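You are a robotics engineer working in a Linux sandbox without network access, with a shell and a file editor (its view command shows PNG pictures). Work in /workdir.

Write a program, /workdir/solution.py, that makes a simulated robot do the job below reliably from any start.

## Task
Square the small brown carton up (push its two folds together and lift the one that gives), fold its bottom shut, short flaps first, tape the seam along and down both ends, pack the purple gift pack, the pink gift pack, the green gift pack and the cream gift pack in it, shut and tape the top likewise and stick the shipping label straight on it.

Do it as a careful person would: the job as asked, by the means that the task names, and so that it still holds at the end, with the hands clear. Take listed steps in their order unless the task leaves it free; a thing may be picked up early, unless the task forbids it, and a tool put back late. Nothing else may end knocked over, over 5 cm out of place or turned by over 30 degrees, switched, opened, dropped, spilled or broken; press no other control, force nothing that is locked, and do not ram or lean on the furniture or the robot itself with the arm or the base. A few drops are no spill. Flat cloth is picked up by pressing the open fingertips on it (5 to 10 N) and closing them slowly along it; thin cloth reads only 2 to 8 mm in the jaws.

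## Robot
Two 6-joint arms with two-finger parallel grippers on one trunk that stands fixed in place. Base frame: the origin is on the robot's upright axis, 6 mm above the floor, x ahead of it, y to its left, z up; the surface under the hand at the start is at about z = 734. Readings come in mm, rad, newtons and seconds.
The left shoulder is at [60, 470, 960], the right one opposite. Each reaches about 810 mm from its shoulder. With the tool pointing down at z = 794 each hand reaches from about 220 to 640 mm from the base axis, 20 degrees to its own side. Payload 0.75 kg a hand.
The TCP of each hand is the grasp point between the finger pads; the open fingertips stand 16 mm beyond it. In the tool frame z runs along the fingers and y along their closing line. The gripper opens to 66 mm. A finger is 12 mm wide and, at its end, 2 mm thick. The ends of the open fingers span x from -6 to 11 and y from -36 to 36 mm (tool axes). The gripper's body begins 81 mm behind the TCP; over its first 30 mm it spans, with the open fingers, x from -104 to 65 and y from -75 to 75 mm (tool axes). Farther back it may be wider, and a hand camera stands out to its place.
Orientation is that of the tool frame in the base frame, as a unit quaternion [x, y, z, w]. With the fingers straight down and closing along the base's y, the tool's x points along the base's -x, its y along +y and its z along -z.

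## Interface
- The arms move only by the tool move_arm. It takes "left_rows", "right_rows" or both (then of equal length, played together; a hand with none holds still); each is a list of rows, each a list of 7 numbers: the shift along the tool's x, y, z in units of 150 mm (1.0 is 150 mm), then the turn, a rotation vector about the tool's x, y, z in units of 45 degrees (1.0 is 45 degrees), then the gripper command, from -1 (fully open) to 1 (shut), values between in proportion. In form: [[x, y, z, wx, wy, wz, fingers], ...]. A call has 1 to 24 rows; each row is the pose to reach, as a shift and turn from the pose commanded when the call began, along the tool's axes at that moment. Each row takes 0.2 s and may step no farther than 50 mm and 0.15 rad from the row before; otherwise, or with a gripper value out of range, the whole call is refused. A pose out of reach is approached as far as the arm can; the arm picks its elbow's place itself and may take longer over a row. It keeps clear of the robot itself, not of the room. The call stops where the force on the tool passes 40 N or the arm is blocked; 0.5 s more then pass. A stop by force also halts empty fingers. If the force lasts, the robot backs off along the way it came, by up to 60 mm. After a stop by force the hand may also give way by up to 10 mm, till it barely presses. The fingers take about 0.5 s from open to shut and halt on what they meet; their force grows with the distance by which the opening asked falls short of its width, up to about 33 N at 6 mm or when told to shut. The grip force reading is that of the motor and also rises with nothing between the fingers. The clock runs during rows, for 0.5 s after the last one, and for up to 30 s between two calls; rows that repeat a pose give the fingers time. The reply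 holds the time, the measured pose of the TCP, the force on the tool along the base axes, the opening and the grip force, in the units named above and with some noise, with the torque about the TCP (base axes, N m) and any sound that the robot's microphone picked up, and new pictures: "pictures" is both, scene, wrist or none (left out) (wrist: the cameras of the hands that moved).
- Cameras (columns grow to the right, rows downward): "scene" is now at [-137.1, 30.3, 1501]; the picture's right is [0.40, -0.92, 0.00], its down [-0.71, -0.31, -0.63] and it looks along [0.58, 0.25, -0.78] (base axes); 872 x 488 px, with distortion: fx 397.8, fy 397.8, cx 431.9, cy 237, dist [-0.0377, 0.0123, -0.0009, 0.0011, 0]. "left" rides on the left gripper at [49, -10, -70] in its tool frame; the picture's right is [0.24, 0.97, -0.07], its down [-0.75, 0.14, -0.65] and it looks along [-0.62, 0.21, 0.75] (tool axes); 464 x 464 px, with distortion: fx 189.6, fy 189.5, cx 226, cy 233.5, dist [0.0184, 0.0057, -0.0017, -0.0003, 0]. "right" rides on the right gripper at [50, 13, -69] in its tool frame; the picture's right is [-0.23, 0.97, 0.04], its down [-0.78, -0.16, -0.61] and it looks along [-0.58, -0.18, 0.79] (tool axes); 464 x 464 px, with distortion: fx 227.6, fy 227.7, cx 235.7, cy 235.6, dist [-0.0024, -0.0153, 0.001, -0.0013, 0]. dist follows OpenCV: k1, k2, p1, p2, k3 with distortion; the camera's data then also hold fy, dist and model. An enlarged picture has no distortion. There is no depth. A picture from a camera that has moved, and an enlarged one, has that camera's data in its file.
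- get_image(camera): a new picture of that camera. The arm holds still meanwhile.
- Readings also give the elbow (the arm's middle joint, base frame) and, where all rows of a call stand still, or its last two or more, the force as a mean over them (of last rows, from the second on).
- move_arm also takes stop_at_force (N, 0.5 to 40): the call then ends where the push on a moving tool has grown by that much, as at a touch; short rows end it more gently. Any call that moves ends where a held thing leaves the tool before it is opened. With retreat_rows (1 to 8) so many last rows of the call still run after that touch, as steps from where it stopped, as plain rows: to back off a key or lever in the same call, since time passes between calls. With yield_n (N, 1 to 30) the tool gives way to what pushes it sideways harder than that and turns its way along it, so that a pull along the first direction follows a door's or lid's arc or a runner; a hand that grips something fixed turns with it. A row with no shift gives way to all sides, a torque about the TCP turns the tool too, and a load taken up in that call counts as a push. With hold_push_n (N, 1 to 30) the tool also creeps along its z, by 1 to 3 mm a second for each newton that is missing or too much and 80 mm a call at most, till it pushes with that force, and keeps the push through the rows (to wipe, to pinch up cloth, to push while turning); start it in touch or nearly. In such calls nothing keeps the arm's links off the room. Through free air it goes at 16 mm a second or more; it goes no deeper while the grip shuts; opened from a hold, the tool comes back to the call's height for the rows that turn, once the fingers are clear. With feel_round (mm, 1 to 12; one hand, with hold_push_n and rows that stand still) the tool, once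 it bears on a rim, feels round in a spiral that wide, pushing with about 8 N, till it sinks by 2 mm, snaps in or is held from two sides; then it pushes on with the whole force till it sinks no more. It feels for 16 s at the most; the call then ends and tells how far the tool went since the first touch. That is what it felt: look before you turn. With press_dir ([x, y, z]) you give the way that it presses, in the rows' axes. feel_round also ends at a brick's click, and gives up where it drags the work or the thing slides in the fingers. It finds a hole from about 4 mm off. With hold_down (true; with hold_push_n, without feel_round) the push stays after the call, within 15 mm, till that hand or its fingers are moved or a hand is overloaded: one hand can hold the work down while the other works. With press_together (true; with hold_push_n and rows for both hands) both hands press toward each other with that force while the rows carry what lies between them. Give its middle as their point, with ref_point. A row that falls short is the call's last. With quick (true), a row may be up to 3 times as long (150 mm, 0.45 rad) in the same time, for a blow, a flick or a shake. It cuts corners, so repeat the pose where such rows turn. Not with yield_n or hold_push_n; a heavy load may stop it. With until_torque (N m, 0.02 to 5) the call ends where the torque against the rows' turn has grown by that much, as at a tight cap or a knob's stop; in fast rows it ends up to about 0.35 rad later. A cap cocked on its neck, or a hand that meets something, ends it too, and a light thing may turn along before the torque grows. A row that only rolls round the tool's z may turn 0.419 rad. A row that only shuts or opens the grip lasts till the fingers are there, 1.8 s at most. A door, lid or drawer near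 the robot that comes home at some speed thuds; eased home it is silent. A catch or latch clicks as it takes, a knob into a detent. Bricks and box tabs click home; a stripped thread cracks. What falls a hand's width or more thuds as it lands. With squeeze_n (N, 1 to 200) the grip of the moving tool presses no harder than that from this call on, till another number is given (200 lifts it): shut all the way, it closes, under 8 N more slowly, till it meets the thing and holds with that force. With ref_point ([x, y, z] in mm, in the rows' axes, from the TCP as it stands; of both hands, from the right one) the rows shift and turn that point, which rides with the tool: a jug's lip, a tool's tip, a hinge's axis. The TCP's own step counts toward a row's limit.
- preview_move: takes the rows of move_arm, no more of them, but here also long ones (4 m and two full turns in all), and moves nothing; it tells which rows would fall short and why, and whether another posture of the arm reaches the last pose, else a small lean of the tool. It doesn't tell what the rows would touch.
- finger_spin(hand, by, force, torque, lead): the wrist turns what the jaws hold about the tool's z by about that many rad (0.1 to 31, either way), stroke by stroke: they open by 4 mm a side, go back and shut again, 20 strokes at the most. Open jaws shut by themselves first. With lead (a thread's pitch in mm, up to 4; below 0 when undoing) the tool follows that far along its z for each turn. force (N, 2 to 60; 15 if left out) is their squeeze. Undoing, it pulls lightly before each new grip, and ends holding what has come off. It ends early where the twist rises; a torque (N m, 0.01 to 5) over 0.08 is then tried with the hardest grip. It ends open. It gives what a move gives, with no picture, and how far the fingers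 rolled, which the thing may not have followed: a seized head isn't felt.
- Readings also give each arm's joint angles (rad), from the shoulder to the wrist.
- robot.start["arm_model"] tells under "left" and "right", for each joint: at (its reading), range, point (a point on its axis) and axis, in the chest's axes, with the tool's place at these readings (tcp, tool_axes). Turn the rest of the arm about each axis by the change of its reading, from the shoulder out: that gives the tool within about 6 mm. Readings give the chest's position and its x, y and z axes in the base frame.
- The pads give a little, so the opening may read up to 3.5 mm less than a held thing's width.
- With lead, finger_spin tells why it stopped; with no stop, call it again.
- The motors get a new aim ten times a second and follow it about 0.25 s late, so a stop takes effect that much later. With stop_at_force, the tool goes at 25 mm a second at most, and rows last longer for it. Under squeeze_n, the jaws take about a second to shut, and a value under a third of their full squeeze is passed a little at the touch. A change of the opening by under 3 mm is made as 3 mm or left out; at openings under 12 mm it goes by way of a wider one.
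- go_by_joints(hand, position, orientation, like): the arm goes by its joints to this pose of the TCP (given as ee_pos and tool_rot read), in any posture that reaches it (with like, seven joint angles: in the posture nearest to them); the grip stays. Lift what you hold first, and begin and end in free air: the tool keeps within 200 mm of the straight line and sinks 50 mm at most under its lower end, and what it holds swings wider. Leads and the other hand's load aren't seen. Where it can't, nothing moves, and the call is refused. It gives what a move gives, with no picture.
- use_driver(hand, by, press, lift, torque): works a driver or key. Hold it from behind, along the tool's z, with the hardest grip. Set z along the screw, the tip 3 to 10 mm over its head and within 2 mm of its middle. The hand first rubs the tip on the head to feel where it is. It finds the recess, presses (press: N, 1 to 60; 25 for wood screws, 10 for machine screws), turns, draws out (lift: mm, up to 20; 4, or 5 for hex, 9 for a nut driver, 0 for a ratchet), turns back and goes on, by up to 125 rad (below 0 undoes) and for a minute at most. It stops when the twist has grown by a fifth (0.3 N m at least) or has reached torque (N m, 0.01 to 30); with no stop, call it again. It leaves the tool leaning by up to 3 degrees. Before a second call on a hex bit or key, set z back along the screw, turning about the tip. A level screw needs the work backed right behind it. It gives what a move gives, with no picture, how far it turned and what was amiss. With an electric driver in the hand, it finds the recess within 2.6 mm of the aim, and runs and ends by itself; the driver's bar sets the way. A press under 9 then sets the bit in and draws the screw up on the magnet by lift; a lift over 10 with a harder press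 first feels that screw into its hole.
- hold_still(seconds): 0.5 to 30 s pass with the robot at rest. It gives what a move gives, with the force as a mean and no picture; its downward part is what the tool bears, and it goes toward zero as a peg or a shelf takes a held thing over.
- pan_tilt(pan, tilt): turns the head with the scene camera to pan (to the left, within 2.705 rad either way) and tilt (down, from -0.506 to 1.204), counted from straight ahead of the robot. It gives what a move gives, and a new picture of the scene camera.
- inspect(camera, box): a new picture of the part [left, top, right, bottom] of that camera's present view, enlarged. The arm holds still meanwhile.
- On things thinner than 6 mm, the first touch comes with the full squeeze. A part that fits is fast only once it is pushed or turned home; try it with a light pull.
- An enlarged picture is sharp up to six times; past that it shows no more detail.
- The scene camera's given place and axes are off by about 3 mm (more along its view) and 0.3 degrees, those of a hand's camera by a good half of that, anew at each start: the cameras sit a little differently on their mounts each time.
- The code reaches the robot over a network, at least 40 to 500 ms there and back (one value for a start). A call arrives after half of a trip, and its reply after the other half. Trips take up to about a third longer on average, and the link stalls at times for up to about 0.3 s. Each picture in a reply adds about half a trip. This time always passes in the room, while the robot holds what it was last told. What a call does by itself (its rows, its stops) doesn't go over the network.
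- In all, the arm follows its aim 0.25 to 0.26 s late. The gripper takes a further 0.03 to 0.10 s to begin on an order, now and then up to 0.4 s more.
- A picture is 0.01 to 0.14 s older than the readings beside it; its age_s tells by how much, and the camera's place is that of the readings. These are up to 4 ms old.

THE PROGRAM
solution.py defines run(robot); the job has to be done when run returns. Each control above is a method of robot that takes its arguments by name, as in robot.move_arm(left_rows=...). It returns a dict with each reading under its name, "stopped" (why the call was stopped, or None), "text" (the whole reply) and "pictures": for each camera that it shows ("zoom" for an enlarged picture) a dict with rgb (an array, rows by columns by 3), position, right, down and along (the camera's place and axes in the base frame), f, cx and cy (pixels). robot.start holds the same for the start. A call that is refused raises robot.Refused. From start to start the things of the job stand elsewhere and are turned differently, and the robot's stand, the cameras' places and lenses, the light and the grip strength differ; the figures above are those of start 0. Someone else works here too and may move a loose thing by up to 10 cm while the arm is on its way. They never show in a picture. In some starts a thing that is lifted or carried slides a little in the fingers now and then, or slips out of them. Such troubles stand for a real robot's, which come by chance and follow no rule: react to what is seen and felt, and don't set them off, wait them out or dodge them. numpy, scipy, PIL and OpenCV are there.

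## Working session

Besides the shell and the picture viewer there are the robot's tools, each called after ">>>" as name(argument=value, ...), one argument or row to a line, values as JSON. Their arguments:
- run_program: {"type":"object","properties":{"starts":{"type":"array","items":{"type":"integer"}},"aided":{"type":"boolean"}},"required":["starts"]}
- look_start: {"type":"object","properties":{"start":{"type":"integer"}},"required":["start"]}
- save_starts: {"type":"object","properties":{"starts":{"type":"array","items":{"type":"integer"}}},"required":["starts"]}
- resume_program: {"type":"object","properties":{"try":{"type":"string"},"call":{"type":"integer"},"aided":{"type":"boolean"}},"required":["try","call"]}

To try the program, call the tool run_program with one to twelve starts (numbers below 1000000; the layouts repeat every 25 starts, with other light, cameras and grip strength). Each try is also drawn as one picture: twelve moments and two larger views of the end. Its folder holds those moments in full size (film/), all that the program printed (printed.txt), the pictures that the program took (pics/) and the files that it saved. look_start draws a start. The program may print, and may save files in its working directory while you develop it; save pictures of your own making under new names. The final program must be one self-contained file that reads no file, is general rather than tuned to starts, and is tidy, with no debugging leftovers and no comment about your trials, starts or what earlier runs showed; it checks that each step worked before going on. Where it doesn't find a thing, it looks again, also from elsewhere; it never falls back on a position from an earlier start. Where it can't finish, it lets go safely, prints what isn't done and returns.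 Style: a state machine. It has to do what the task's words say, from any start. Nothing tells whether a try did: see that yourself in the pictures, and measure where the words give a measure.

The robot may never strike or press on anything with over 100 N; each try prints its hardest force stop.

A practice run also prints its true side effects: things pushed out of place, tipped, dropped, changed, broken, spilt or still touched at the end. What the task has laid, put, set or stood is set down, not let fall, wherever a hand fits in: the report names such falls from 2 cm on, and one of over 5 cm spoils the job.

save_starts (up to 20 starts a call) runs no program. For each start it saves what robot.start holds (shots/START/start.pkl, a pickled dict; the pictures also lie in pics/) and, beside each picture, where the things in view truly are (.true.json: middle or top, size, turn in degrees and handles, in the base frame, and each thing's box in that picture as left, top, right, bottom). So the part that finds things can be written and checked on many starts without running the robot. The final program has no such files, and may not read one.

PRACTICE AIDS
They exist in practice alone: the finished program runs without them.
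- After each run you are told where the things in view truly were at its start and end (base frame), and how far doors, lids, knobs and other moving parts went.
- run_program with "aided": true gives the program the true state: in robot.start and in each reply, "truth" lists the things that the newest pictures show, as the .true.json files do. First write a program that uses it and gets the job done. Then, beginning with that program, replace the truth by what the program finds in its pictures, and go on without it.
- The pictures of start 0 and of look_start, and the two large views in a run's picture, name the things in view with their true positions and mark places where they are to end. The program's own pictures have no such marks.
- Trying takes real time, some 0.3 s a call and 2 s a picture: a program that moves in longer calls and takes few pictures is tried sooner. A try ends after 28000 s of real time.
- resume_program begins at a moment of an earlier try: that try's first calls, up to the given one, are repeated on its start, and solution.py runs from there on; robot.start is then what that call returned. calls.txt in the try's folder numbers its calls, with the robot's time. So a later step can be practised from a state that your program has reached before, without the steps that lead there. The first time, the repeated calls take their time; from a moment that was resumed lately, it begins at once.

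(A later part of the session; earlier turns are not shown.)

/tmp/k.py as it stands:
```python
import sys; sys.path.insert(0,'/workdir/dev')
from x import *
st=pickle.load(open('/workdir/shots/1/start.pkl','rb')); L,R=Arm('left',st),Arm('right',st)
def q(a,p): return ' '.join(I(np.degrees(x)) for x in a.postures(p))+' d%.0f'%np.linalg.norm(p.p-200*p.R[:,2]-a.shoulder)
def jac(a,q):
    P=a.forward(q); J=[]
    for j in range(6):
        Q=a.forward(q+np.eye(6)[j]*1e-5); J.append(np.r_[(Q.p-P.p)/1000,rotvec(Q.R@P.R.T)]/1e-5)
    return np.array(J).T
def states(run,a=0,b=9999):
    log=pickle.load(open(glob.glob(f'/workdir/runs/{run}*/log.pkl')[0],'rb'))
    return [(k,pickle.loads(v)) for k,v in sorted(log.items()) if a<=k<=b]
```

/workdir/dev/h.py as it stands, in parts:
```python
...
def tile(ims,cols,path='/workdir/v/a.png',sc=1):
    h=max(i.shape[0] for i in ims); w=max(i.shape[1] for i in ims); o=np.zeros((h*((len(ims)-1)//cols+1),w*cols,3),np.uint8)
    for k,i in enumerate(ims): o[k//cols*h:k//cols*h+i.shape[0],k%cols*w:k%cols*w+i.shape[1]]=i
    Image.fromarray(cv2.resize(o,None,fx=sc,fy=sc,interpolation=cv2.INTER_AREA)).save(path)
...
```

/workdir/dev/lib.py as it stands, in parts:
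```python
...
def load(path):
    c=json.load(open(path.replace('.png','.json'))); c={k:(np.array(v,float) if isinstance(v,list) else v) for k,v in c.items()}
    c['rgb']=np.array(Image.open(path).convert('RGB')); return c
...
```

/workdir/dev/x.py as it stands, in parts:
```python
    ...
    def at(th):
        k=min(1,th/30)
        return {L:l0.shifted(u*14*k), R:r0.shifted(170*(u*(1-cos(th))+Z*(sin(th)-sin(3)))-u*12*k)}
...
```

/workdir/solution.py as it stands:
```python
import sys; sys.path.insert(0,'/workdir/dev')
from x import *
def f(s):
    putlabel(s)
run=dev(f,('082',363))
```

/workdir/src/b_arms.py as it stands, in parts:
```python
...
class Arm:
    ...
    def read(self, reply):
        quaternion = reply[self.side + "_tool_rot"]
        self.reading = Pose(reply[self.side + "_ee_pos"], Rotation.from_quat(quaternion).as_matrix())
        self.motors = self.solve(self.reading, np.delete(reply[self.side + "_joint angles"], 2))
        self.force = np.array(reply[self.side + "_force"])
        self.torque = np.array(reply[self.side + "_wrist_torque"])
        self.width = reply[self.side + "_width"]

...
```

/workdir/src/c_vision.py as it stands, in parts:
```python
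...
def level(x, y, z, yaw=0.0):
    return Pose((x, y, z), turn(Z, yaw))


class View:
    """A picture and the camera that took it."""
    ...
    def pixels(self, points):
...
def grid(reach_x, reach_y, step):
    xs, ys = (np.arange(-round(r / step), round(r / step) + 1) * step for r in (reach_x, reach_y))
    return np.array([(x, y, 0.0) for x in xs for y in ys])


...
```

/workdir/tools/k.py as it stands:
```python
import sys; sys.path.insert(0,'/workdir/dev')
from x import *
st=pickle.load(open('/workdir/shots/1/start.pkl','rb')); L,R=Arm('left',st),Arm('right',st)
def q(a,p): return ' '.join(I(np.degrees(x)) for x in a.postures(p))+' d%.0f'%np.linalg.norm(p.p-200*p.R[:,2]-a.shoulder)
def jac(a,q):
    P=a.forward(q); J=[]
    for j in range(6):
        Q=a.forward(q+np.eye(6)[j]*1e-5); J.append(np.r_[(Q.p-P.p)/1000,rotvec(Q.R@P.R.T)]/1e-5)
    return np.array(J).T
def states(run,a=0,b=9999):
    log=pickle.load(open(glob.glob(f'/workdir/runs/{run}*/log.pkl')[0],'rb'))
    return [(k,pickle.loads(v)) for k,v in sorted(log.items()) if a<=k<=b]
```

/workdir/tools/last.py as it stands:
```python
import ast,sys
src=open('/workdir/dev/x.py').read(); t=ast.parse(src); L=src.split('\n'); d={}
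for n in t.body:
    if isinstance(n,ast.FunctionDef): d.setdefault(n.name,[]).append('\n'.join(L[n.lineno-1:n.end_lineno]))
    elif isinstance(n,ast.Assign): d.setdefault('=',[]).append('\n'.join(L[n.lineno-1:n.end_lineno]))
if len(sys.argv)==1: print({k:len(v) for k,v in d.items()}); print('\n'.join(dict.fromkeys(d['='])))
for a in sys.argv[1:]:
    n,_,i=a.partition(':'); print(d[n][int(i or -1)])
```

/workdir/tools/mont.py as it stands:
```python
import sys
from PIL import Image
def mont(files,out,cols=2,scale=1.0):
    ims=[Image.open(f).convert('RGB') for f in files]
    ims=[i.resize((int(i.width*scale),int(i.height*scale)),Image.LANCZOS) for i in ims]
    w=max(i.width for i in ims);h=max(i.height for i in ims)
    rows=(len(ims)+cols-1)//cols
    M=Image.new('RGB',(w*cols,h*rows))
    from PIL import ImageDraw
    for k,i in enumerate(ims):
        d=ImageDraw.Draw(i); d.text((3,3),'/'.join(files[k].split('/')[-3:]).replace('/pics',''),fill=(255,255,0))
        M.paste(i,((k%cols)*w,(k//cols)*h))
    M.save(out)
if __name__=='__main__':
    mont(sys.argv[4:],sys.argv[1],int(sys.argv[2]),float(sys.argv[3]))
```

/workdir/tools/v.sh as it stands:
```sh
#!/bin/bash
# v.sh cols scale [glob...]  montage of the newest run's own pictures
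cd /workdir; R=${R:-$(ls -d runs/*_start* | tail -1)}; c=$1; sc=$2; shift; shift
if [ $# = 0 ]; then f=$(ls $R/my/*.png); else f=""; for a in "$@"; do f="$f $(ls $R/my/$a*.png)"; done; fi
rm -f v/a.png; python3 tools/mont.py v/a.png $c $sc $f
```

```bash
cd /workdir; python3 tools/last.py wall pinch many frame padp cage press lpush gunat takegun steer gmove seam tape gunback flip track spread pack topshorts toplongs:0 toplongs takelabel putlabel
```

```text
def wall(F,k,th=90,z=None):
    """hinge frame of wall k: x along, y inward, z up"""
    e=vec(sin(th),-cos(th),0); nl=np.cross(e,Z)
    p,y,h={'l':(120*Y,nl,47),'r':(-120*Y,-nl,47),'f':(-85*e,X,50.5),'b':(85*e,-X,50.5)}[k]
    return F@Pose(p-2*y+Z*h,aim(Z,y=y))
def pinch(W,along,up,lean=0,sg=1):
    return W@Pose.placing(TIP,vec(along,0,up),aim(-Z*cos(lean)+X*sin(lean),x=X*sg))
def many(w): return {a:[x[a] for x in w] for a in w[0]}
def frame(s):
    t=s.T['small brown carton']
    if t['centre'][2]>830 or t['centre'][2]<760: return frame1(s)
    y=turn(Z,t['yaw'])@X; V=np.cross(y,Z); th=92.3
    return Pose(vec(*t['centre'])+86.8*(V*sin(th)-y*cos(th)),aim(Z,y=y)),th
def padp(W,ph,w,along,sg,t=0,lean=0,r=57):
    Rm=turn(X,-t)@aim(-Z*cos(lean)+X*sin(lean),x=X*sg)
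    return W@Pose.placing((0,sg*max(w,4)/2,16),X*along+r*(Y*sin(ph)+Z*cos(ph))+1.75*(-Y*cos(ph)+Z*sin(ph)),Rm)
def cage(F,side,ph,sg,r=52,gap=4,along=0):
    lean=min(75,math.degrees(math.acos((r*sin(ph)-3.5*cos(ph)+3.5+gap)/67)))
    return corner(F,side,ph,r,along,lean,sg)
def press(s,a,n=20,d=-Z):
    for k in range(5):
        f=-a.force@d
        if f>n-2: break
        s.play({a:[a.command.shifted(d*min(8,(n-f)/2)*t) for t in(.33,.66,1)]})
def lpush(F,a,ph,r,along,lean,yaw=0,cam=1):
    k=1 if a.side=='left' else -1
    Rm=turn(Z,yaw)@aim(vec(-k*sin(lean),0,-cos(lean)),x=-Z*cam)
    return F@Pose.placing((4*cam,0,16),vec(k*(85-r*sin(ph)+3.5*cos(ph)),along,50.5+r*cos(ph)+3.5*sin(ph)),Rm)
def gunat(p,al,yaw=0):
    """gun frame with the roller's centre at p, handle raised by al"""
    return Pose.placing(ROLLER,p,turn(Z,yaw)@aim(-Y,x=X*cos(al)-Z*sin(al)))
def takegun(s):
    R=s.right; s.call('get_image',camera='scene'); t=s.T['red tape gun']; K=Pose(t['centre'],turn(Z,t['yaw'])); s.m['gun']=K; S=seam(s); s.m['H']=HG
    for d in (0,4,-4,8,-8,12,-12):
        g=(K@HG).turned(Z,d); q=R.postures(g.shifted(Z*110))[0]
        if R.leeway([g.shifted(Z*110),g],q)>.02: break
    print('turn',d); s.swing(R,q); s.move({R:g},grip=G(50),mm=15); s.settle({R:g}); s.fingers(R,SHUT); s.show('',R); s.m['g']=g; s.m['q']=q
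    R.load=4; assert s.move({R:g.shifted(Z*40)},mm=10,carrying=True); assert steer(s,R,QUP,carrying=True); s.show('',R); gshow(s)
    assert s.move({R:S@gunat(vec(140,-110,20),80)@HG},mm=20,rad=.08,carrying=True); s.show('',R); gshow(s); s.pic('right')
def steer(s,a,*qs,step=.09,**k):
    way=[]; q=a.joints
    for q1 in qs:
        n=math.ceil(np.abs(q1-q).max()/step); way+=[a.forward(q+(q1-q)*(i+1)/n) for i in range(n)]; q=q1
    return s.play({a:a.commands(way)},**k)
def gmove(s,pts,**k): S=seam(s); return s.move({s.right:[S@gunat(vec(*p[:3]),p[3])@s.m['H'] for p in pts]},carrying=True,**k)
def seam(s):
    F,th=s.m['F']; return F@Pose(Z*52.3,turn(Z,-90))
def tape(s,xf=110,xn=-120,a0=88,a1=44):
    L,R=s.left,s.right; F,th=s.m['F']; S=seam(s); s.heard=[]
    assert gmove(s,[(165,-60,10,a0),(162,0,-30,a0),(160,0,-52,a0)],mm=12)
    assert gmove(s,[(xf,0,-52,a0)],mm=4); gshow(s)
    assert gmove(s,[(xf,0,-10,a0)],mm=4); gshow(s)
    assert gmove(s,[(112,0,8,a0-6),(106,0,8,60),(98,0,2,45),(45,0,0,45)],mm=4,rad=.04); gshow(s)
    assert 'rip' in s.heard or type(s.robot).__name__=='Fake'
    PL=lambda r,h:lpush(F,L,90,r,0,65,0,-1).shifted(Z*h)
    s.move({L:[L.pose.shifted(Z*15),PL(36,15),PL(36,-3)]},mm=8); press(s,L)
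    assert gmove(s,[(0,0,0,40),(-125,0,0,40)],mm=5); gshow(s)
    assert gmove(s,[(-156,0,0,a1),(-156,0,-12,a1)],mm=4); gshow(s)
    assert gmove(s,[(xn,0,-12,a1)],mm=4); gshow(s)
    assert gmove(s,[(xn,0,-52,a1)],mm=4); gshow(s); s.show('',R)
    assert gmove(s,[(-180,0,-45,a1),(-215,0,10,a1)],mm=6); gshow(s)
def gunback(s):
    L,R=s.left,s.right; F,th=s.m['F']; S=seam(s)
    assert gmove(s,[(-200,-30,40,60),(-100,-200,60,75)],mm=12); s.snap(S@vec(-110,0,-20),130)
    assert s.move({R:R.forward(QUP)},carrying=True); g=s.m['g']
    assert steer(s,R,R.postures(g.shifted(Z*50))[0],carrying=True)
    s.move({R:g},mm=8); R.load=0; s.fingers(R,G(50)); s.move({R:g.shifted(Z*120)}); s.snap(g.p,200,'gun')
    s.move({L:[L.pose.shifted(Z*40),L.pose.shifted(Z*150+Y*150)]}); s.snap(S.p,170)
    D=Pose(S@vec(200,-40,60),aim(S.R@vec(-.2,.3,-1),x=S.R[:,0])); s.swing(R,R.best([[D,D]])[1]); s.pic('right')
def flip(s,tilt=10,bite=17,w=0,psi=55,to=(0,0,0)):
    L,R=s.left,s.right; F,th=s.m['F']; V=F.R[:,0]; c=F@vec(0,0,-27); K={L:1,R:-1}
    def P(a,out,h,roll):
        z=-K[a]*V*cos(tilt)-Z*sin(tilt)
        return Pose.placing((2,0,16),c+K[a]*V*(89+out)+Z*h+vec(*to)*roll/180,turn(z,-K[a]*(roll+psi))@aim(z,x=Z))
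    for a in K: s.begin(a,[P(a,50,60,0),P(a,0,0,0)]+[P(a,0,75,r) for r in(0,45,90,135,180)]+[P(a,0,-30,180)])
    s.move({a:P(a,12,0,0) for a in K},grip=G(w),mm=20); s.settle({a:P(a,12,0,0) for a in K},3); s.show()
    W=[(-bite,0,0),(-bite,78,0)]+[(-bite,78,r) for r in range(45,181,45)]+[(-bite,-31,180)]
    for part in track({a:[P(a,*x) for x in W] for a in K},10,.1):
        assert s.play(part); print('%.0f %.1f'%((L.force-R.force)@V/2,(L.pose@TIP-R.pose@TIP)@V),I(F.R.T@(L.pose@TIP-c)),I(F.R.T@(R.pose@TIP-c)),end=' '); s.snap(c+Z*40,230)
    s.move({a:[P(a,15,-28,180),P(a,50,100,180)] for a in K},mm=10); s.snap(c,200)
def track(ways,mm,rad):
    tr={a:[] for a in ways}; ways={a:[a.pose]+w for a,w in ways.items()}; marks=[]
    for leg in range(len(next(iter(ways.values())))-1):
        n=max(1,math.ceil((np.array([w[leg].gap(w[leg+1]) for w in ways.values()])/(mm,rad)).max()))
        for a,w in ways.items(): tr[a]+=[w[leg].toward(w[leg+1],(k+1)/n) for k in range(n)]
        marks.append(len(tr[a]))
    C={a:a.commands(t) for a,t in tr.items()}
    return [{a:C[a][i:j] for a in C} for i,j in zip([0]+marks,marks)]
def spread(s,deg=65,to=(385,-15),yaw=-25):
    L,R=s.left,s.right; F,th=frame(s); sides={L:'back',R:'front'}; W={}; F1=level(*to,F.p[2],90+yaw)
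    def P(F,a,ph,r,sg): return Carton.hinge(F,sides[a],th)@Pose(R=turn(X,ph))@pinch(Pose(),0,r,-20 if a is L else 0,sg)
    for a in sides: W[a]=s.begin(a,*[[P(F,a,0,125,sg),P(F,a,0,50,sg)]+[P(F.toward(F1,k/4),a,deg*k/4,50,sg) for k in(1,2,3,4)]+[P(F1,a,deg*k/4,r,sg) for k,r in((3,50),(2,50),(2,125))] for sg in(1,-1)])
    s.move({a:W[a][1] for a in W},grip=G(45),mm=15); s.move({a:W[a][1] for a in W},grip=SHUT); s.fingers(R,SHUT)
    s.move({a:W[a][2:8] for a in W},mm=6); s.move({a:W[a][7] for a in W},grip=OPEN); s.move({a:W[a][8] for a in W},mm=15); s.move({R:R.pose.shifted(-Y*200+Z*60)}); s.snap(F.p+Z*50)
def pack(s,name,along,layer,roll1,sq=14):
    L=s.left; t=s.T[name+' gift pack']; c=vec(*t['centre']); h=t['size'][2]; w=t['size'][1]; F,th=frame(s)
    H=Pose.placing((2,0,16),(-14,0,9-h/2),aim(-Z*cos(12)-X*sin(12),x=X)); ways=[]
    for k in(0,180):
        K=level(*c,t['yaw']+k)
        if K.R[1,0]<-.3: continue
        sg=np.sign((c-L.shoulder)@K.R[:,1])
        for roll in range(0,30,3):
            g=(K@H).turned(K.R[:,0],sg*roll,K@H@TIP).shifted(Z*max(0,33*sin(roll)-6)+K.R[:,1]*sg*roll/9)
            if np.linalg.norm(g@vec(0,0,-200)+Z*50-L.shoulder)<592: break
        ways.append([g.shifted(Z*50),g])
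    way=s.begin(L,*ways); s.move({L:way[0]},grip=OPEN); s.settle({L:way[0]},2); assert s.move({L:way[1]},mm=8); s.settle({L:way[1]},2,1)
    s.fingers(L,SHUT,squeeze_n=sq); s.show(f'{name} roll {roll}',L); L.load=1.5
    assert s.move({L:way[0].shifted(unit(L.shoulder-c)*20)},mm=10,carrying=True)
    P=lambda al,z,r:F@Pose((0,al,-45+h/2+layer*h+z+w/2*sin(abs(r))),turn(X,r))@H
    top=P(along*.55,190-layer*h,0).turned(F.R[:,1],15)
    assert s.move({L:[Pose((400,280,1000),L.pose.toward(top,.5).R),top.shifted(F.R[:,0]*60+Z*20),top,P(along*.55,110-layer*h,0)]},mm=25,carrying=True); s.settle({L:P(along*.55,110-layer*h,0)},2,1); s.snap(F.p+Z*50,170,name)
    print('   held',I((L.pose@H.inverse()).inverse()@vec(*s.T[name+' gift pack']['centre'])))
    assert s.move({L:[P(along,45,roll1),P(along,0,roll1)]},mm=8,carrying=True); s.settle({L:P(along,0,roll1)},2,1); s.show('',L); s.snap(F.p+Z*50,170,name); L.load=0
    s.fingers(L,G(w+7)); s.move({L:[P(along,45,roll1),P(along*.55,110-layer*h,0),top,top.shifted(F.R[:,0]*150+Z*20)]},mm=20); s.snap(F.p+Z*30,170,'gift'); print('   box',I(frame(s)[0].p-F.p))
def topshorts(s,deep=163):
    L,R=s.left,s.right; F,th=frame(s); W={a:Carton.hinge(F,a.side,th) for a in(L,R)}
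    PL=lambda ph,r=57,t=-15:padp(W[L],ph,0,-25,-1,t,10,r)
    PR=lambda ph,r=None:padp(W[R],ph,0,np.interp(ph,[110,150],[-5,24]),-1,np.interp(ph,[140,160],[0,8]),20,r or np.interp(ph,[90,150],[57,50]))
    P=lambda *x:{L:PL(*x),R:PR(*x)}
    for a in W: s.begin(a,[P(-12,115)[a],P(-18,60)[a],P(100)[a]])
    s.move(P(-18,60),grip=SHUT,mm=15,squeeze_n=200)
    assert s.move(many([P(q) for q in np.linspace(0,96,9)]),mm=8); s.snap(F.p)
    assert s.move({L:PL(104,57,3),R:PR(120)},mm=4); press(s,L,14)
    assert s.move({R:[PR(q) for q in np.linspace(130,deep,4)]},mm=6); s.show(); s.snap(F.p)
    s.move({R:[PR(140),PR(115),PR(90),PR(30,110),PR(30,130).shifted(-F.R[:,0]*160)]}); s.snap(F.p)
def toplongs(s):
    L,R=s.left,s.right; F,th=frame(s); M=F.p; V=F.R[:,0]; W=Carton.hinge(F,'left',th)
    hold=lambda ph:padp(W,ph,0,-25,-1,5,10,74); hold2=lambda ph:hold(ph).turned(Z,-30)
    s.move({L:[hold2(88),hold2(100)]},mm=5); press(s,L,14); s.show('',L)
    w=s.begin(R,*[[cage(F,'front',-40,sg,along=-25).shifted(-V*40+Z*15)]+[cage(F,'front',p,sg,np.interp(p,[0,60],[64,52]),along=-25) for p in(-40,-20,0,15,30,45,60,75,90,96)] for sg in(-1,)])
    s.move({R:w[1]},mm=15,grip=OPEN); s.snap(M)
    assert s.move({R:w[2:6]},mm=5); s.show(); s.snap(M)
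    assert s.move({R:w[6:]},mm=5); press(s,R,14); s.show(); s.snap(M); assert flap(s,'front top')>85
    F,th=frame(s); PL=lambda ph,r=66,lean=None:lpush(F,L,ph,r,HOLD,lean or 55,0,-1)
    s.move({L:[L.pose.shifted(Z*130+V*20),L.pose.shifted(Z*140+V*200)]},mm=20); s.snap(M)
    s.begin(L,[PL(-40,66,70).shifted(V*50+Z*30),PL(-40,66,70),PL(90)]); s.move({L:PL(-40,66,70)},mm=15,grip=SHUT)
    assert s.move({L:[PL(-20,68,70),PL(0,70,65),PL(20,70),PL(40,70)]},mm=6); s.show(); s.snap(M)
    assert s.move({L:[PL(60,70),PL(78,70),PL(84,80,60),PL(86,100,65),PL(93,100,65)]},mm=6); press(s,L); s.show()
    s.move({R:R.pose.shifted(Z*80-V*120)}); s.snap(M); assert flap(s,'front top')>85; s.m['F']=frame(s)
def toplongs(s):
    L,R=s.left,s.right; F,th=frame(s); M=F.p; V=F.R[:,0]
    C=lambda p:corner(F,'front',p,np.interp(p,[0,60],[64,52]),-25,27,-1)
    w=s.begin(R,[C(-40).shifted(-V*30+Z*30)]+[C(p) for p in(-40,-20,0,15,30,45,60,75,90,96)])
    s.move({R:w[1]},mm=15,grip=OPEN)
    assert s.move({R:w[2:]},mm=5); press(s,R,14); s.show(); s.snap(M); assert flap(s,'front top')>85
    F,th=frame(s); PL=lambda ph,r=66,lean=None:lpush(F,L,ph,r,HOLD,lean or 55,0,-1)
    s.move({L:[L.pose.shifted(Z*130+V*20),L.pose.shifted(Z*140+V*200)]},mm=20); s.snap(M)
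    s.begin(L,[PL(-40).shifted(V*50+Z*30),PL(-40),PL(90)]); s.move({L:PL(-40)},mm=15,grip=SHUT)
    assert s.move({L:[PL(-20,68),PL(0,70),PL(20,70),PL(40,70)]},mm=6); s.show(); s.snap(M)
    assert s.move({L:[PL(60,70),PL(78,70),PL(84,80,60),PL(86,100,65),PL(93,100,65)]},mm=6); press(s,L); s.show()
    s.move({R:R.pose.shifted(Z*80-V*120)}); s.snap(M); assert flap(s,'front top')>85; s.m['F']=frame(s)
def takelabel(s,tilt=25):
    R=s.right; t=s.T['shipping label']; K=level(*t['centre'],t['yaw']+90); H=Pose.placing((2,0,16),(-57+15,0,-3),aim(X*cos(tilt)-Z*sin(tilt),x=Y))
    ways=[[(K@H@Pose(R=turn(Z,k))).shifted(K.R@vec(*d)) for d in((-50,0,30),(0,0,0),(-100,0,100))] for k in(0,180)]
    w=s.begin(R,*ways); s.move({R:w[1]},grip=G(24),mm=8,squeeze_n=200); s.settle({R:w[1]}); s.snap(K.p,130,'shipping'); s.fingers(R,SHUT); s.show('',R); s.snap(K.p,130,'shipping'); s.pic('right')
    s.m['HL']=K.inverse()@w[1]
    for d in((-20,0,8),(-60,0,25),(-140,0,80)):
        s.move({R:w[1].shifted(K.R@vec(*d))},mm=8); s.show('',R); s.snap(K.p+K.R@vec(*d),130,'shipping')
    s.pic('right')
def putlabel(s,tilt=36):
    L,R=s.left,s.right; F,th=s.m['F']; S=seam(s); K=S@Pose((3,-45,0))
    sg=np.sign(s.m['HL'].R[1,0])
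    def P(a,up=0,back=0): return K@Pose.placing((2,0,16),(57-99*cos(a)-back,0,3+up+99*sin(a)),aim(X*cos(tilt)-Z*sin(tilt),x=Y*sg))
    def sh(tag):
        s.snap(K.p,110,'none'); t=s.T['shipping label']; print(tag,I(K.inverse()@vec(*t['centre'])),'yaw',t['yaw']+90-round(heading(K.R[:,0])),'tilt',t['tilt'],I(vec(*t['foot_top_z'])-K.p[2]),'tip',I(K.inverse()@R.pose@(2,0,16)),I(L.force))
    assert s.move({R:[P(45,80),P(45,15)]},mm=20); s.settle({R:P(45,15)}); sh('above'); s.show('',R)
    s.move({R:[P(45),P(30)]},mm=5); sh('30'); s.move({R:[P(15),P(0)]},mm=5); sh('0')
    PL=lambda x,y,h:K@Pose.placing((-4,0,16),(x,y,h),aim(-Y*sin(50)-Z*cos(50),x=Z))
    s.begin(L,[PL(35,0,60),PL(35,0,0)]); s.move({L:[PL(35,0,15),PL(35,0,-8)]},mm=6,grip=SHUT); sh('pressed')
    s.move({R:P(0,4)},ease=G(10),mm=1); s.move({R:[P(0,8,30),P(0,60,80)]},mm=5); s.move({R:R.pose.shifted(-Y*250+Z*50)}); sh('released')
    s.move({L:[PL(-54,0,-8),PL(-54,0,15),PL(0,0,15),PL(0,0,-8),PL(54,0,-8),PL(54,0,40),PL(54,150,100)]},mm=6); sh('wiped')
```

```bash
cd /workdir; python3 tools/last.py corner frame:0 gshow cal1 state flap guntruth; cat dev/lib.py | head -40; ls runs | tail -30; du -sh runs; nproc; free -g
```

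```text
def corner(F,side,ph,r,along,lean,sg=1):
    Rm=aim(vec(0,sin(lean),-cos(lean)),x=X*sg)
    return Carton.hinge(F,side)@Pose.placing((2,np.sign(Rm[1,1])*34,16),vec(along,r*sin(ph)-3.5*cos(ph)+1.75,r*cos(ph)+3.5*sin(ph)),Rm)
def frame(s):
    if type(s.robot).__name__=='Fake': return s.m['F']
    A,B,C,D,th=corners(s); u=unit(A-B)
    return Pose((A+C)/2+2*np.cross(u,Z),aim(Z,y=u)),th
def gshow(s,tag='',pic=True):
    S=seam(s); K=S.inverse()@s.right.pose@s.m['H'].inverse(); r=S.R.T; al=lambda K:math.degrees(math.atan2(-K.R[2,0],K.R[0,0]))
    o=f'#{s.n} {tag} roller{I(K@ROLLER)} al {al(K):.0f} FR{I(r@s.right.force)} e{I(r@(s.right.reading.p-s.right.command.p))} w{s.right.width} FL{I(r@s.left.force)}'
    if pic:
        s.snap((S@K@ROLLER)*.7+S.p*.3,150,'none'); T=S.inverse()@truegun(s.T['red tape gun'],S@K); c=s.T['small brown carton']
        o+=f' TRUE{I(T@ROLLER)} al {al(T):.0f} c{I(np.degrees(T.R[[0,2],2]))} box{I(S.inverse()@vec(*c["centre"])+vec(0,87,52.3))}'
    print(o)
def cal1(s):
    s.right.zero=np.radians([.3,.7,-.7,-2,1.6,-1.4]); s.left.zero=np.radians([-.8,-.7,1.2,2.9,-2.5,1.5])
def state(s):
    s.call('get_image',camera='scene'); t=s.T['small brown carton']
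    th=[x['now'] if 'back' not in x['name'] else 180-x['now'] for x in s.new if x['name'].endswith('wall') and 'brown' in x['name']]
    return t,(th+[-1])[0]
def flap(s,n): return 90 if type(s.robot).__name__=="Fake" else [t['now'] for t in s.new if t['name'].endswith(n+' flap')][0]
def guntruth(s):
    t=s.T['red tape gun']; K=s.right.pose@HG.inverse()
    print('   gun',t['yaw'],t['tilt'],I(K.inverse()@vec(*t['centre'])),I(K.inverse()@vec(*t['handles'][0])))
import math, os, sys, pickle, json
import numpy as np, cv2
from PIL import Image
from scipy.spatial.transform import Rotation as Rot
np.set_printoptions(precision=1,suppress=True,linewidth=200)
X,Y,Z=np.eye(3)
def V(*a): return np.array(a,float)
def unit(v): v=np.asarray(v,float); return v/np.linalg.norm(v)
def turn(axis,deg): return Rot.from_rotvec(unit(axis)*math.radians(deg)).as_matrix()
def aim(z,y=None,x=None):
    z=unit(z)
    if y is not None:
        y=unit(np.asarray(y,float)-z*(z@y)); return np.column_stack([np.cross(y,z),y,z])
    x=unit(np.asarray(x,float)-z*(z@x)); return np.column_stack([x,np.cross(z,x),z])
def rv(R): return Rot.from_matrix(R).as_rotvec()
def proj(c,P):
    d=np.asarray(P,float)-c['position']; w=d@c['along']; x=d@c['right']/w; y=d@c['down']/w
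    k=c.get('dist',[0]*5); r2=x*x+y*y; g=1+k[0]*r2+k[1]*r2*r2+k[4]*r2**3
    xd=x*g+2*k[2]*x*y+k[3]*(r2+2*x*x); yd=y*g+k[2]*(r2+2*y*y)+2*k[3]*x*y
    return np.stack([c['cx']+c['f']*xd,c['cy']+c.get('fy',c['f'])*yd],-1)
def ray(c,uv):
    uv=np.asarray(uv,float); K=np.array([[c['f'],0,c['cx']],[0,c.get('fy',c['f']),c['cy']],[0,0,1]])
    n=cv2.undistortPoints(uv.reshape(-1,1,2),K,np.asarray(c.get('dist',[0]*5),float)).reshape(uv.shape)
    return n[...,:1]*np.asarray(c['right'])+n[...,1:]*np.asarray(c['down'])+np.asarray(c['along'])
def hit(c,uv,z):
    d=ray(c,uv); p=np.asarray(c['position']); return p+d*((z-p[2])/d[...,2:])
def load(path):
    c=json.load(open(path.replace('.png','.json'))); c={k:(np.array(v,float) if isinstance(v,list) else v) for k,v in c.items()}
    c['rgb']=np.array(Image.open(path).convert('RGB')); return c
SH={'left':V(60,470,960),'right':V(60,-470,960)}
def ik(hand,p,R):
    """right-handed joint angles: both wrist postures"""
    w=p-200*R[:,2]-SH[hand]; q1=math.atan2(w[1],w[0]); r=math.hypot(w[0],w[1]); d=np.linalg.norm(w)
    a,b=305.9,300.
    if d>a+b: return []
    e=math.acos((d*d-a*a-b*b)/(2*a*b)); q2=math.atan2(r,w[2])-math.atan2(b*math.sin(e),a+b*math.cos(e))-0.1974; q3=e+0.1974
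    F=Rot.from_euler('ZY',[q1,q2+q3]).as_matrix(); M=F.T@R
    q5=math.acos(np.clip(M[2,2],-1,1)); q4=math.atan2(M[1,2],M[0,2]); q6=math.atan2(M[2,1],-M[2,0])
    wr=lambda x:(x+math.pi)%(2*math.pi)-math.pi
    s=-1 if hand=='left' else 1
058_start1
059_start0
059_start2
059_start3
059_start5
059_start7
060_start1
061_start1
062_start1
063_start1
064_start1
065_start1
066_start1
067_start1
068_start1
069_start1
070_start1
071_start1
072_start1
073_start1
074_start1
075_start1
076_start1
077_start1
078_start1
079_start1
080_start1
081_start1
082_start1
083_start1
1.4G	runs
2
               total        used        free      shared  buff/cache   available
Mem:               3           0           3           0           0           3
Swap:              0           0           0
```

View /workdir/start0/pics/000_scene.png

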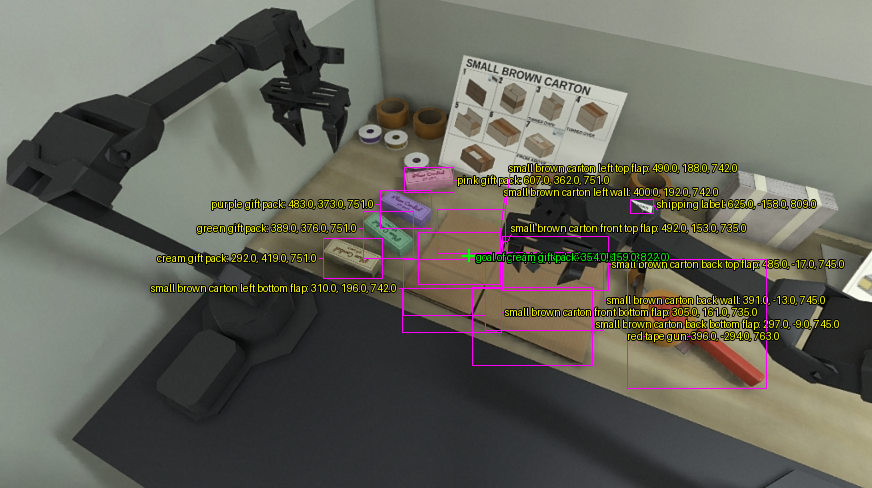

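```bash
cd /workdir; ls runs/030_start1 runs/030_start1/my | head -60 | tr '\n' ' '; cat runs/030_start1/solution.py 2>/dev/null | head -30; R=runs/030_start1 tools/v.sh 5 0.5 '*right' '*left'; cat tools/lay.py
```

```text
runs/030_start1: calls.txt film film.png full.txt log.pkl my out.txt pics printed.txt solution.py  runs/030_start1/my: 005_scene.json 005_scene.png 006_zoom.json 006_zoom.png 007_zoom.json 007_zoom.png 008_zoom.json 008_zoom.png 009_zoom.json 009_zoom.png 010_zoom.json 010_zoom.png 011_zoom.json 011_zoom.png 013_right.json 013_right.png 015_right.json 015_right.png 017_right.json 017_right.png 019_right.json 019_right.png 021_right.json 021_right.png 023_right.json 023_right.png 025_right.json 025_right.png 027_right.json 027_right.png 029_right.json 029_right.png 031_right.json 031_right.png 033_right.json 033_right.png 036_left.json 036_left.png 038_left.json 038_left.png 040_left.json 040_left.png 042_left.json 042_left.png 044_left.json 044_left.png 046_left.json import sys; sys.path.insert(0,'/workdir/dev')
from x import *
def f(s):
    L,R=s.left,s.right
    home={L:Pose((280,560,1100),aim(-Z,y=Y)),R:Pose((250,-600,1100),aim(-Z,y=Y))}
    for a in (R,L): s.move({a:a.pose.shifted(Z*(1100-a.pose.p[2]))}); s.swing(a,home[a])
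    s.call('pan_tilt',pan=0,tilt=.87)
    for x0 in (200,330,460):
        for y0 in (120,230): s.call('inspect',camera='scene',box=[x0,y0,x0+230,y0+129])
    for a,k in ((R,-1),(L,1)):
        for (x,y,z),hd,tilt,roll in [((400,200,950),0,0,0),((400,200,900),0,0,50),((450,150,900),0,0,-50),((400,60,950),-90,20,0),((500,60,930),-45,40,0),((420,0,950),-50,30,40),((420,0,950),-70,70,0),((450,100,930),-90,80,0),((550,100,950),-30,60,0),((600,250,950),0,30,0),((350,100,1000),0,10,0),((400,200,950),0,0,0)]:
            h=turn(Z,k*hd)@X; Rm=aim(-Z*cos(tilt)+h*sin(tilt),x=(-h if tilt<25 else Z))@turn(Z,k*roll)
            try: s.begin(a,[Pose((x,k*y,z),Rm)])
            except Exception as e: print(e); continue
            s.pic(a.side); s.show('',a)
        s.begin(a,[home[a]])
run=dev(f)
exec(open('/workdir/tools/k.py').read())
ims=[]
for k in range(12):
    c=pickle.load(open(f'/workdir/shots/{k}/start.pkl','rb'))['pictures']['scene']; T={t['name']:t for t in json.load(open(f'/workdir/shots/{k}/pics/000_scene.true.json'))['things']}
    v=View(c); z=T['small brown carton']['centre'][2]-1.5; sc=.42
    ys,xs=np.meshgrid(np.arange(580,-560,-1/sc),np.arange(800,120,-1/sc)); im=v.at(v.pixels(np.stack([xs,ys,0*xs+z],-1)),c['rgb']).copy()
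    px=lambda P:np.array([[(580-p[1])*sc,(800-p[0])*sc] for p in P]).astype(np.int32)
    box=lambda F,a,b,col:cv2.polylines(im,[px(F@[(a,b,0),(a,-b,0),(-a,-b,0),(-a,b,0)])],True,col,1)
    S=level(395,-25,0,-25); box(S,124,89,(0,255,255)); [box(S@Pose((0,k*198,0)),35,13,(0,255,0)) for k in(1,-1)]
    if 'red tape gun' in T:
        t=T['red tape gun']; K=level(*t['centre'],t['yaw']); cv2.circle(im,tuple(map(int,px([K@(37,10,0)])[0])),int(53*sc),(255,0,255)); cv2.polylines(im,[px(K@[(-150,-19,0),(0,-19,0),(150,-49,0)])],False,(255,0,255),2)
    if 'shipping label' in T: t=T['shipping label']; box(level(*t['centre'],t['yaw']+90)@Pose((25,0,0)),59,60,(255,255,0))
    cv2.putText(im,str(k),(3,14),0,.5,(255,255,0)); ims.append(im)
tile(ims,4)
```

View /workdir/v/a.png

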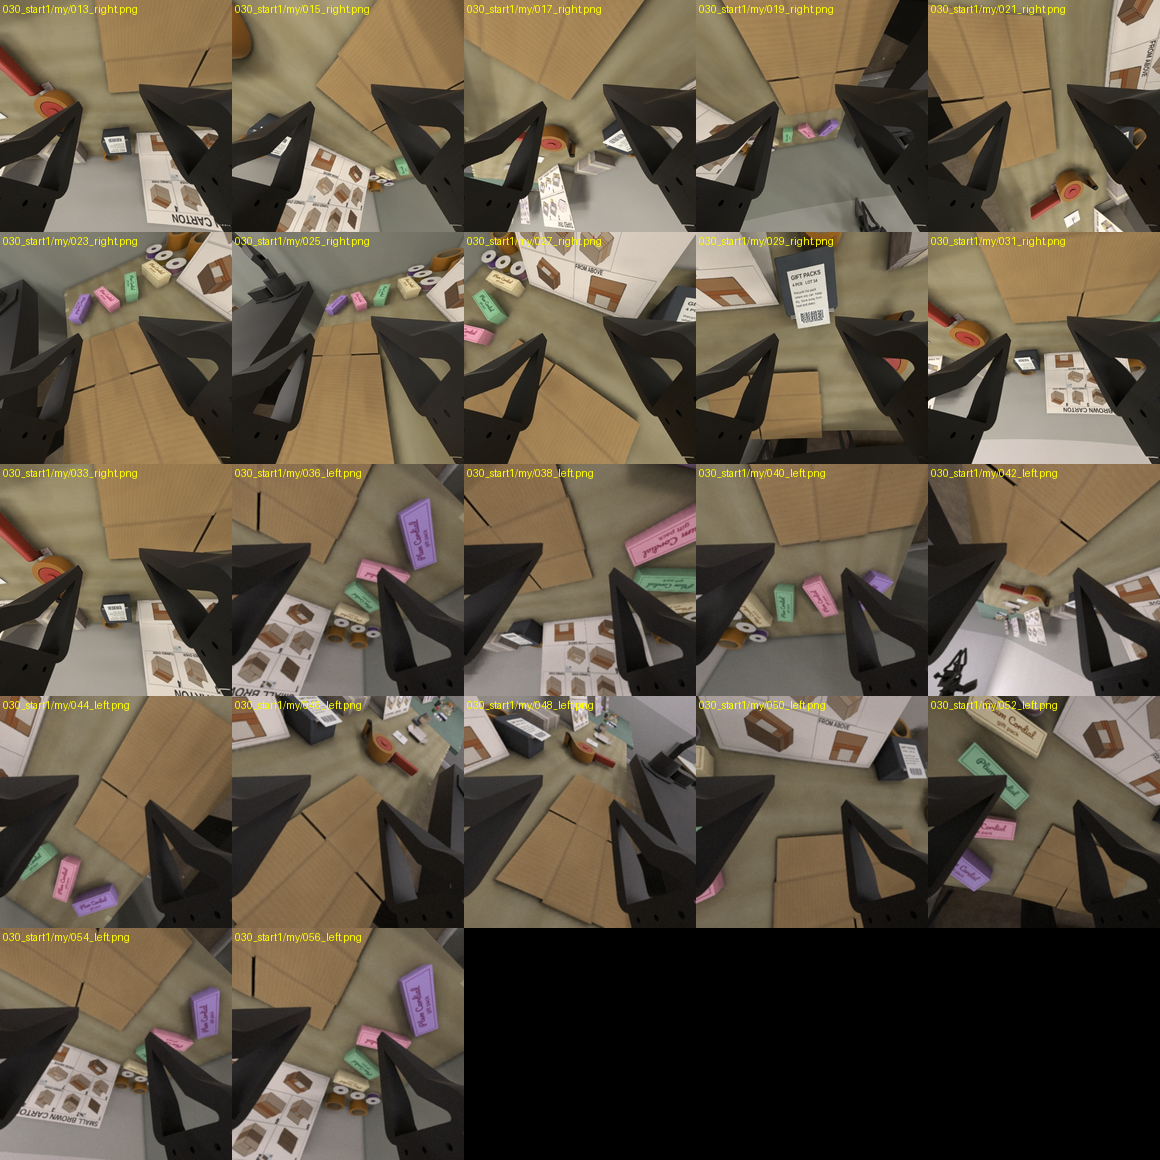

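```bash
cd /workdir; cat > /tmp/a.py <<'E'
exec(open('/workdir/tools/k.py').read())
print(sorted(glob.glob('runs/0[678]*/my/*right.png'))[-14:])
ims=[np.array(Image.open(f'runs/030_start1/my/{k}_zoom.png'))[:,150:750] for k in('010','011')]
ims+=[np.array(Image.open(f)) for f in sorted(glob.glob('runs/080*/my/*right.png'))[:1]+sorted(glob.glob('runs/082*/my/*right.png'))[-1:]]
tile(ims,2)
E
python3 /tmp/a.py; python3 -c "
import json
for t in json.load(open('/workdir/shots/1/pics/000_scene.true.json'))['things']:
    if 'carton ' not in t['name']: print({k:v for k,v in t.items() if k!='box'})"
```

```text
['runs/066_start1/my/108_right.png', 'runs/068_start1/my/158_right.png', 'runs/070_start1/my/149_right.png', 'runs/080_start1/my/305_right.png', 'runs/080_start1/my/345_right.png', 'runs/081_start1/my/350_right.png', 'runs/082_start1/my/357_right.png', 'runs/082_start1/my/364_right.png']
{'name': 'small brown carton', 'centre': [378.0, 60.0, 737.0], 'size': [240.0, 101.0, 4.0], 'yaw': -99.0, 'tilt': 0, 'foot_top_z': [736.0, 739.0]}
{'name': 'purple gift pack', 'centre': [364.0, 347.0, 752.0], 'size': [143.0, 49.0, 32.0], 'yaw': -127.0, 'tilt': 0, 'foot_top_z': [736.0, 768.0]}
{'name': 'pink gift pack', 'centre': [479.0, 327.0, 752.0], 'size': [143.0, 49.0, 32.0], 'yaw': -82.0, 'tilt': 0, 'foot_top_z': [736.0, 768.0]}
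{'name': 'green gift pack', 'centre': [597.0, 325.0, 752.0], 'size': [143.0, 49.0, 32.0], 'yaw': -115.0, 'tilt': 0, 'foot_top_z': [736.0, 768.0]}
{'name': 'cream gift pack', 'centre': [710.0, 328.0, 752.0], 'size': [143.0, 49.0, 32.0], 'yaw': -96.0, 'tilt': 0, 'foot_top_z': [736.0, 768.0]}
{'name': 'shipping label', 'centre': [672.0, -265.0, 811.0], 'size': [76.0, 114.0, 0.0], 'yaw': -93.0, 'tilt': 0, 'foot_top_z': [810.0, 811.0]}
{'name': 'red tape gun', 'centre': [443.0, -438.0, 765.0], 'size': [307.0, 125.0, 58.0], 'yaw': 4.0, 'tilt': 0, 'foot_top_z': [736.0, 794.0], 'handles': [[351.0, -461.0, 765.0]]}
```

View /workdir/v/a.png

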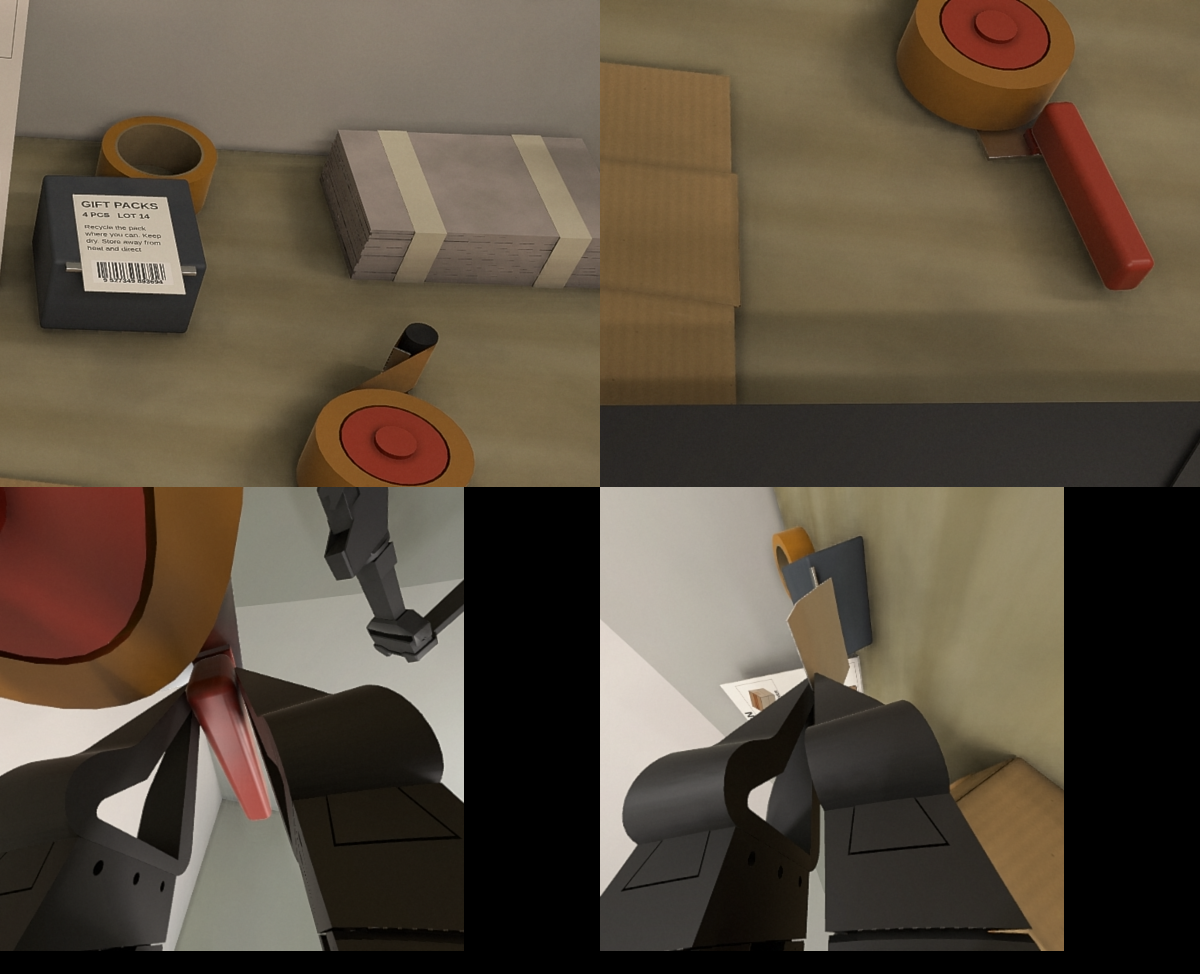

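>>> save_starts(
  starts=[25,26,27,28,29,30,31,32,33,34,35,36,50,51,52,53,54,55,56,57],
)

```text
shots/25: start.pkl, pics/000_scene.true.json, pics/000_right.true.json, pics/000_left.true.json
shots/26: start.pkl, pics/000_scene.true.json, pics/000_right.true.json, pics/000_left.true.json
shots/27: start.pkl, pics/000_scene.true.json, pics/000_right.true.json, pics/000_left.true.json
shots/28: start.pkl, pics/000_scene.true.json, pics/000_right.true.json, pics/000_left.true.json
shots/29: start.pkl, pics/000_scene.true.json, pics/000_right.true.json, pics/000_left.true.json
shots/30: start.pkl, pics/000_scene.true.json, pics/000_right.true.json, pics/000_left.true.json
shots/31: start.pkl, pics/000_scene.true.json, pics/000_right.true.json, pics/000_left.true.json
shots/32: start.pkl, pics/000_scene.true.json, pics/000_right.true.json, pics/000_left.true.json
shots/33: start.pkl, pics/000_scene.true.json, pics/000_right.true.json, pics/000_left.true.json
shots/34: start.pkl, pics/000_scene.true.json, pics/000_right.true.json, pics/000_left.true.json
shots/35: start.pkl, pics/000_scene.true.json, pics/000_right.true.json, pics/000_left.true.json
shots/36: start.pkl, pics/000_scene.true.json, pics/000_right.true.json, pics/000_left.true.json
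shots/50: start.pkl, pics/000_scene.true.json, pics/000_right.true.json, pics/000_left.true.json
shots/51: start.pkl, pics/000_scene.true.json, pics/000_right.true.json, pics/000_left.true.json
shots/52: start.pkl, pics/000_scene.true.json, pics/000_right.true.json, pics/000_left.true.json
shots/53: start.pkl, pics/000_scene.true.json, pics/000_right.true.json, pics/000_left.true.json
shots/54: start.pkl, pics/000_scene.true.json, pics/000_right.true.json, pics/000_left.true.json
shots/55: start.pkl, pics/000_scene.true.json, pics/000_right.true.json, pics/000_left.true.json
shots/56: start.pkl, pics/000_scene.true.json, pics/000_right.true.json, pics/000_left.true.json
shots/57: start.pkl, pics/000_scene.true.json, pics/000_right.true.json, pics/000_left.true.json
```

```bash
cd /workdir; cat > /tmp/a.py <<'E'
exec(open('/workdir/tools/k.py').read())
D={};ims=[]
for k in sorted(int(d) for d in os.listdir('shots')):
    c=pickle.load(open(f'/workdir/shots/{k}/start.pkl','rb'))['pictures']['scene']; T={t['name']:t for t in json.load(open(f'/workdir/shots/{k}/pics/000_scene.true.json'))['things']}
    v=View(c); z=T['small brown carton']['foot_top_z'][0]
    def tone(t,a,b): 
        P=level(*t['centre'][:2],t['foot_top_z'][1],t['yaw'])@grid(a,b,3); x=v.at(v.pixels(P)); return np.median(x[x[:,0]>=np.median(x[:,0])],0)
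    bench=v.at(v.pixels(grid(200,500,10)+(520,0,z))); bench=np.median(bench[bench[:,0]>4.2],0)
    D.setdefault('bench',[]).append(bench)
    for n,t in T.items():
        if 'gift pack' in n and 'goal' not in n: D.setdefault(n,[]).append(tone(t,55,18)); D.setdefault(n+'-b',[]).append(tone(t,55,18)-bench)
    D.setdefault('carton',[]).append(tone(T['small brown carton'],100,100))
    if 'red tape gun' in T: D.setdefault('gunsize',[]).append(T['red tape gun']['size'])
    if 'shipping label' in T: D.setdefault('label',[]).append(T['shipping label']['size'][:2]+[T['shipping label']['centre'][2]-z])
    D.setdefault('pack',[]).append([t for n,t in T.items() if n.endswith('gift pack') and 'goal' not in n][0]['size']); D.setdefault('cs',[]).append(T['small brown carton']['size'])
    ys,xs=np.meshgrid(np.arange(620,-200,-4),np.arange(820,160,-4)); im=v.at(v.pixels(np.stack([xs,ys,0*xs+z+34],-1)),c['rgb']).copy(); cv2.putText(im,str(k),(3,14),0,.5,(255,255,0)); ims.append(im)
np.set_printoptions(precision=2)
for n,x in D.items(): x=np.array(x); print(n,len(x),np.median(x,0),x.min(0),x.max(0))
tile(ims,8)
E
python3 /tmp/a.py
```

```text
bench 32 [4.75 0.2  0.28] [4.56 0.02 0.18] [5.05 0.39 0.4 ]
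purple gift pack 32 [ 4.97  0.27 -0.24] [ 4.71  0.11 -0.35] [ 5.24  0.42 -0.15]
purple gift pack-b 32 [ 0.22  0.06 -0.54] [ 0.08 -0.06 -0.63] [ 0.36  0.21 -0.4 ]
pink gift pack 32 [5.11 0.49 0.05] [ 4.75  0.38 -0.05] [5.34 0.69 0.15]
pink gift pack-b 32 [ 0.31  0.3  -0.24] [ 0.15  0.2  -0.33] [ 0.48  0.45 -0.11]
green gift pack 32 [ 4.93 -0.39  0.11] [ 4.69 -0.58  0.04] [ 5.22 -0.24  0.21]
green gift pack-b 32 [ 0.17 -0.59 -0.18] [ 0.05 -0.76 -0.28] [ 0.32 -0.47 -0.07]
cream gift pack 32 [5.18 0.11 0.23] [ 4.85 -0.02  0.15] [5.42 0.27 0.34]
cream gift pack-b 32 [ 0.44 -0.07 -0.05] [ 0.26 -0.21 -0.14] [0.56 0.03 0.07]
carton 32 [4.75 0.33 0.41] [4.58 0.18 0.3 ] [4.98 0.5  0.55]
gunsize 18 [307. 125.  58.] [307. 125.  58.] [307. 125.  58.]
label 32 [ 76. 114.  75.] [ 76. 114.  75.] [ 76. 114.  76.]
pack 32 [137.  47.  35.] [130.  45.  32.] [146.  50.  38.]
cs 32 [240. 101.   4.] [240. 101.   4.] [240. 101.   4.]
```

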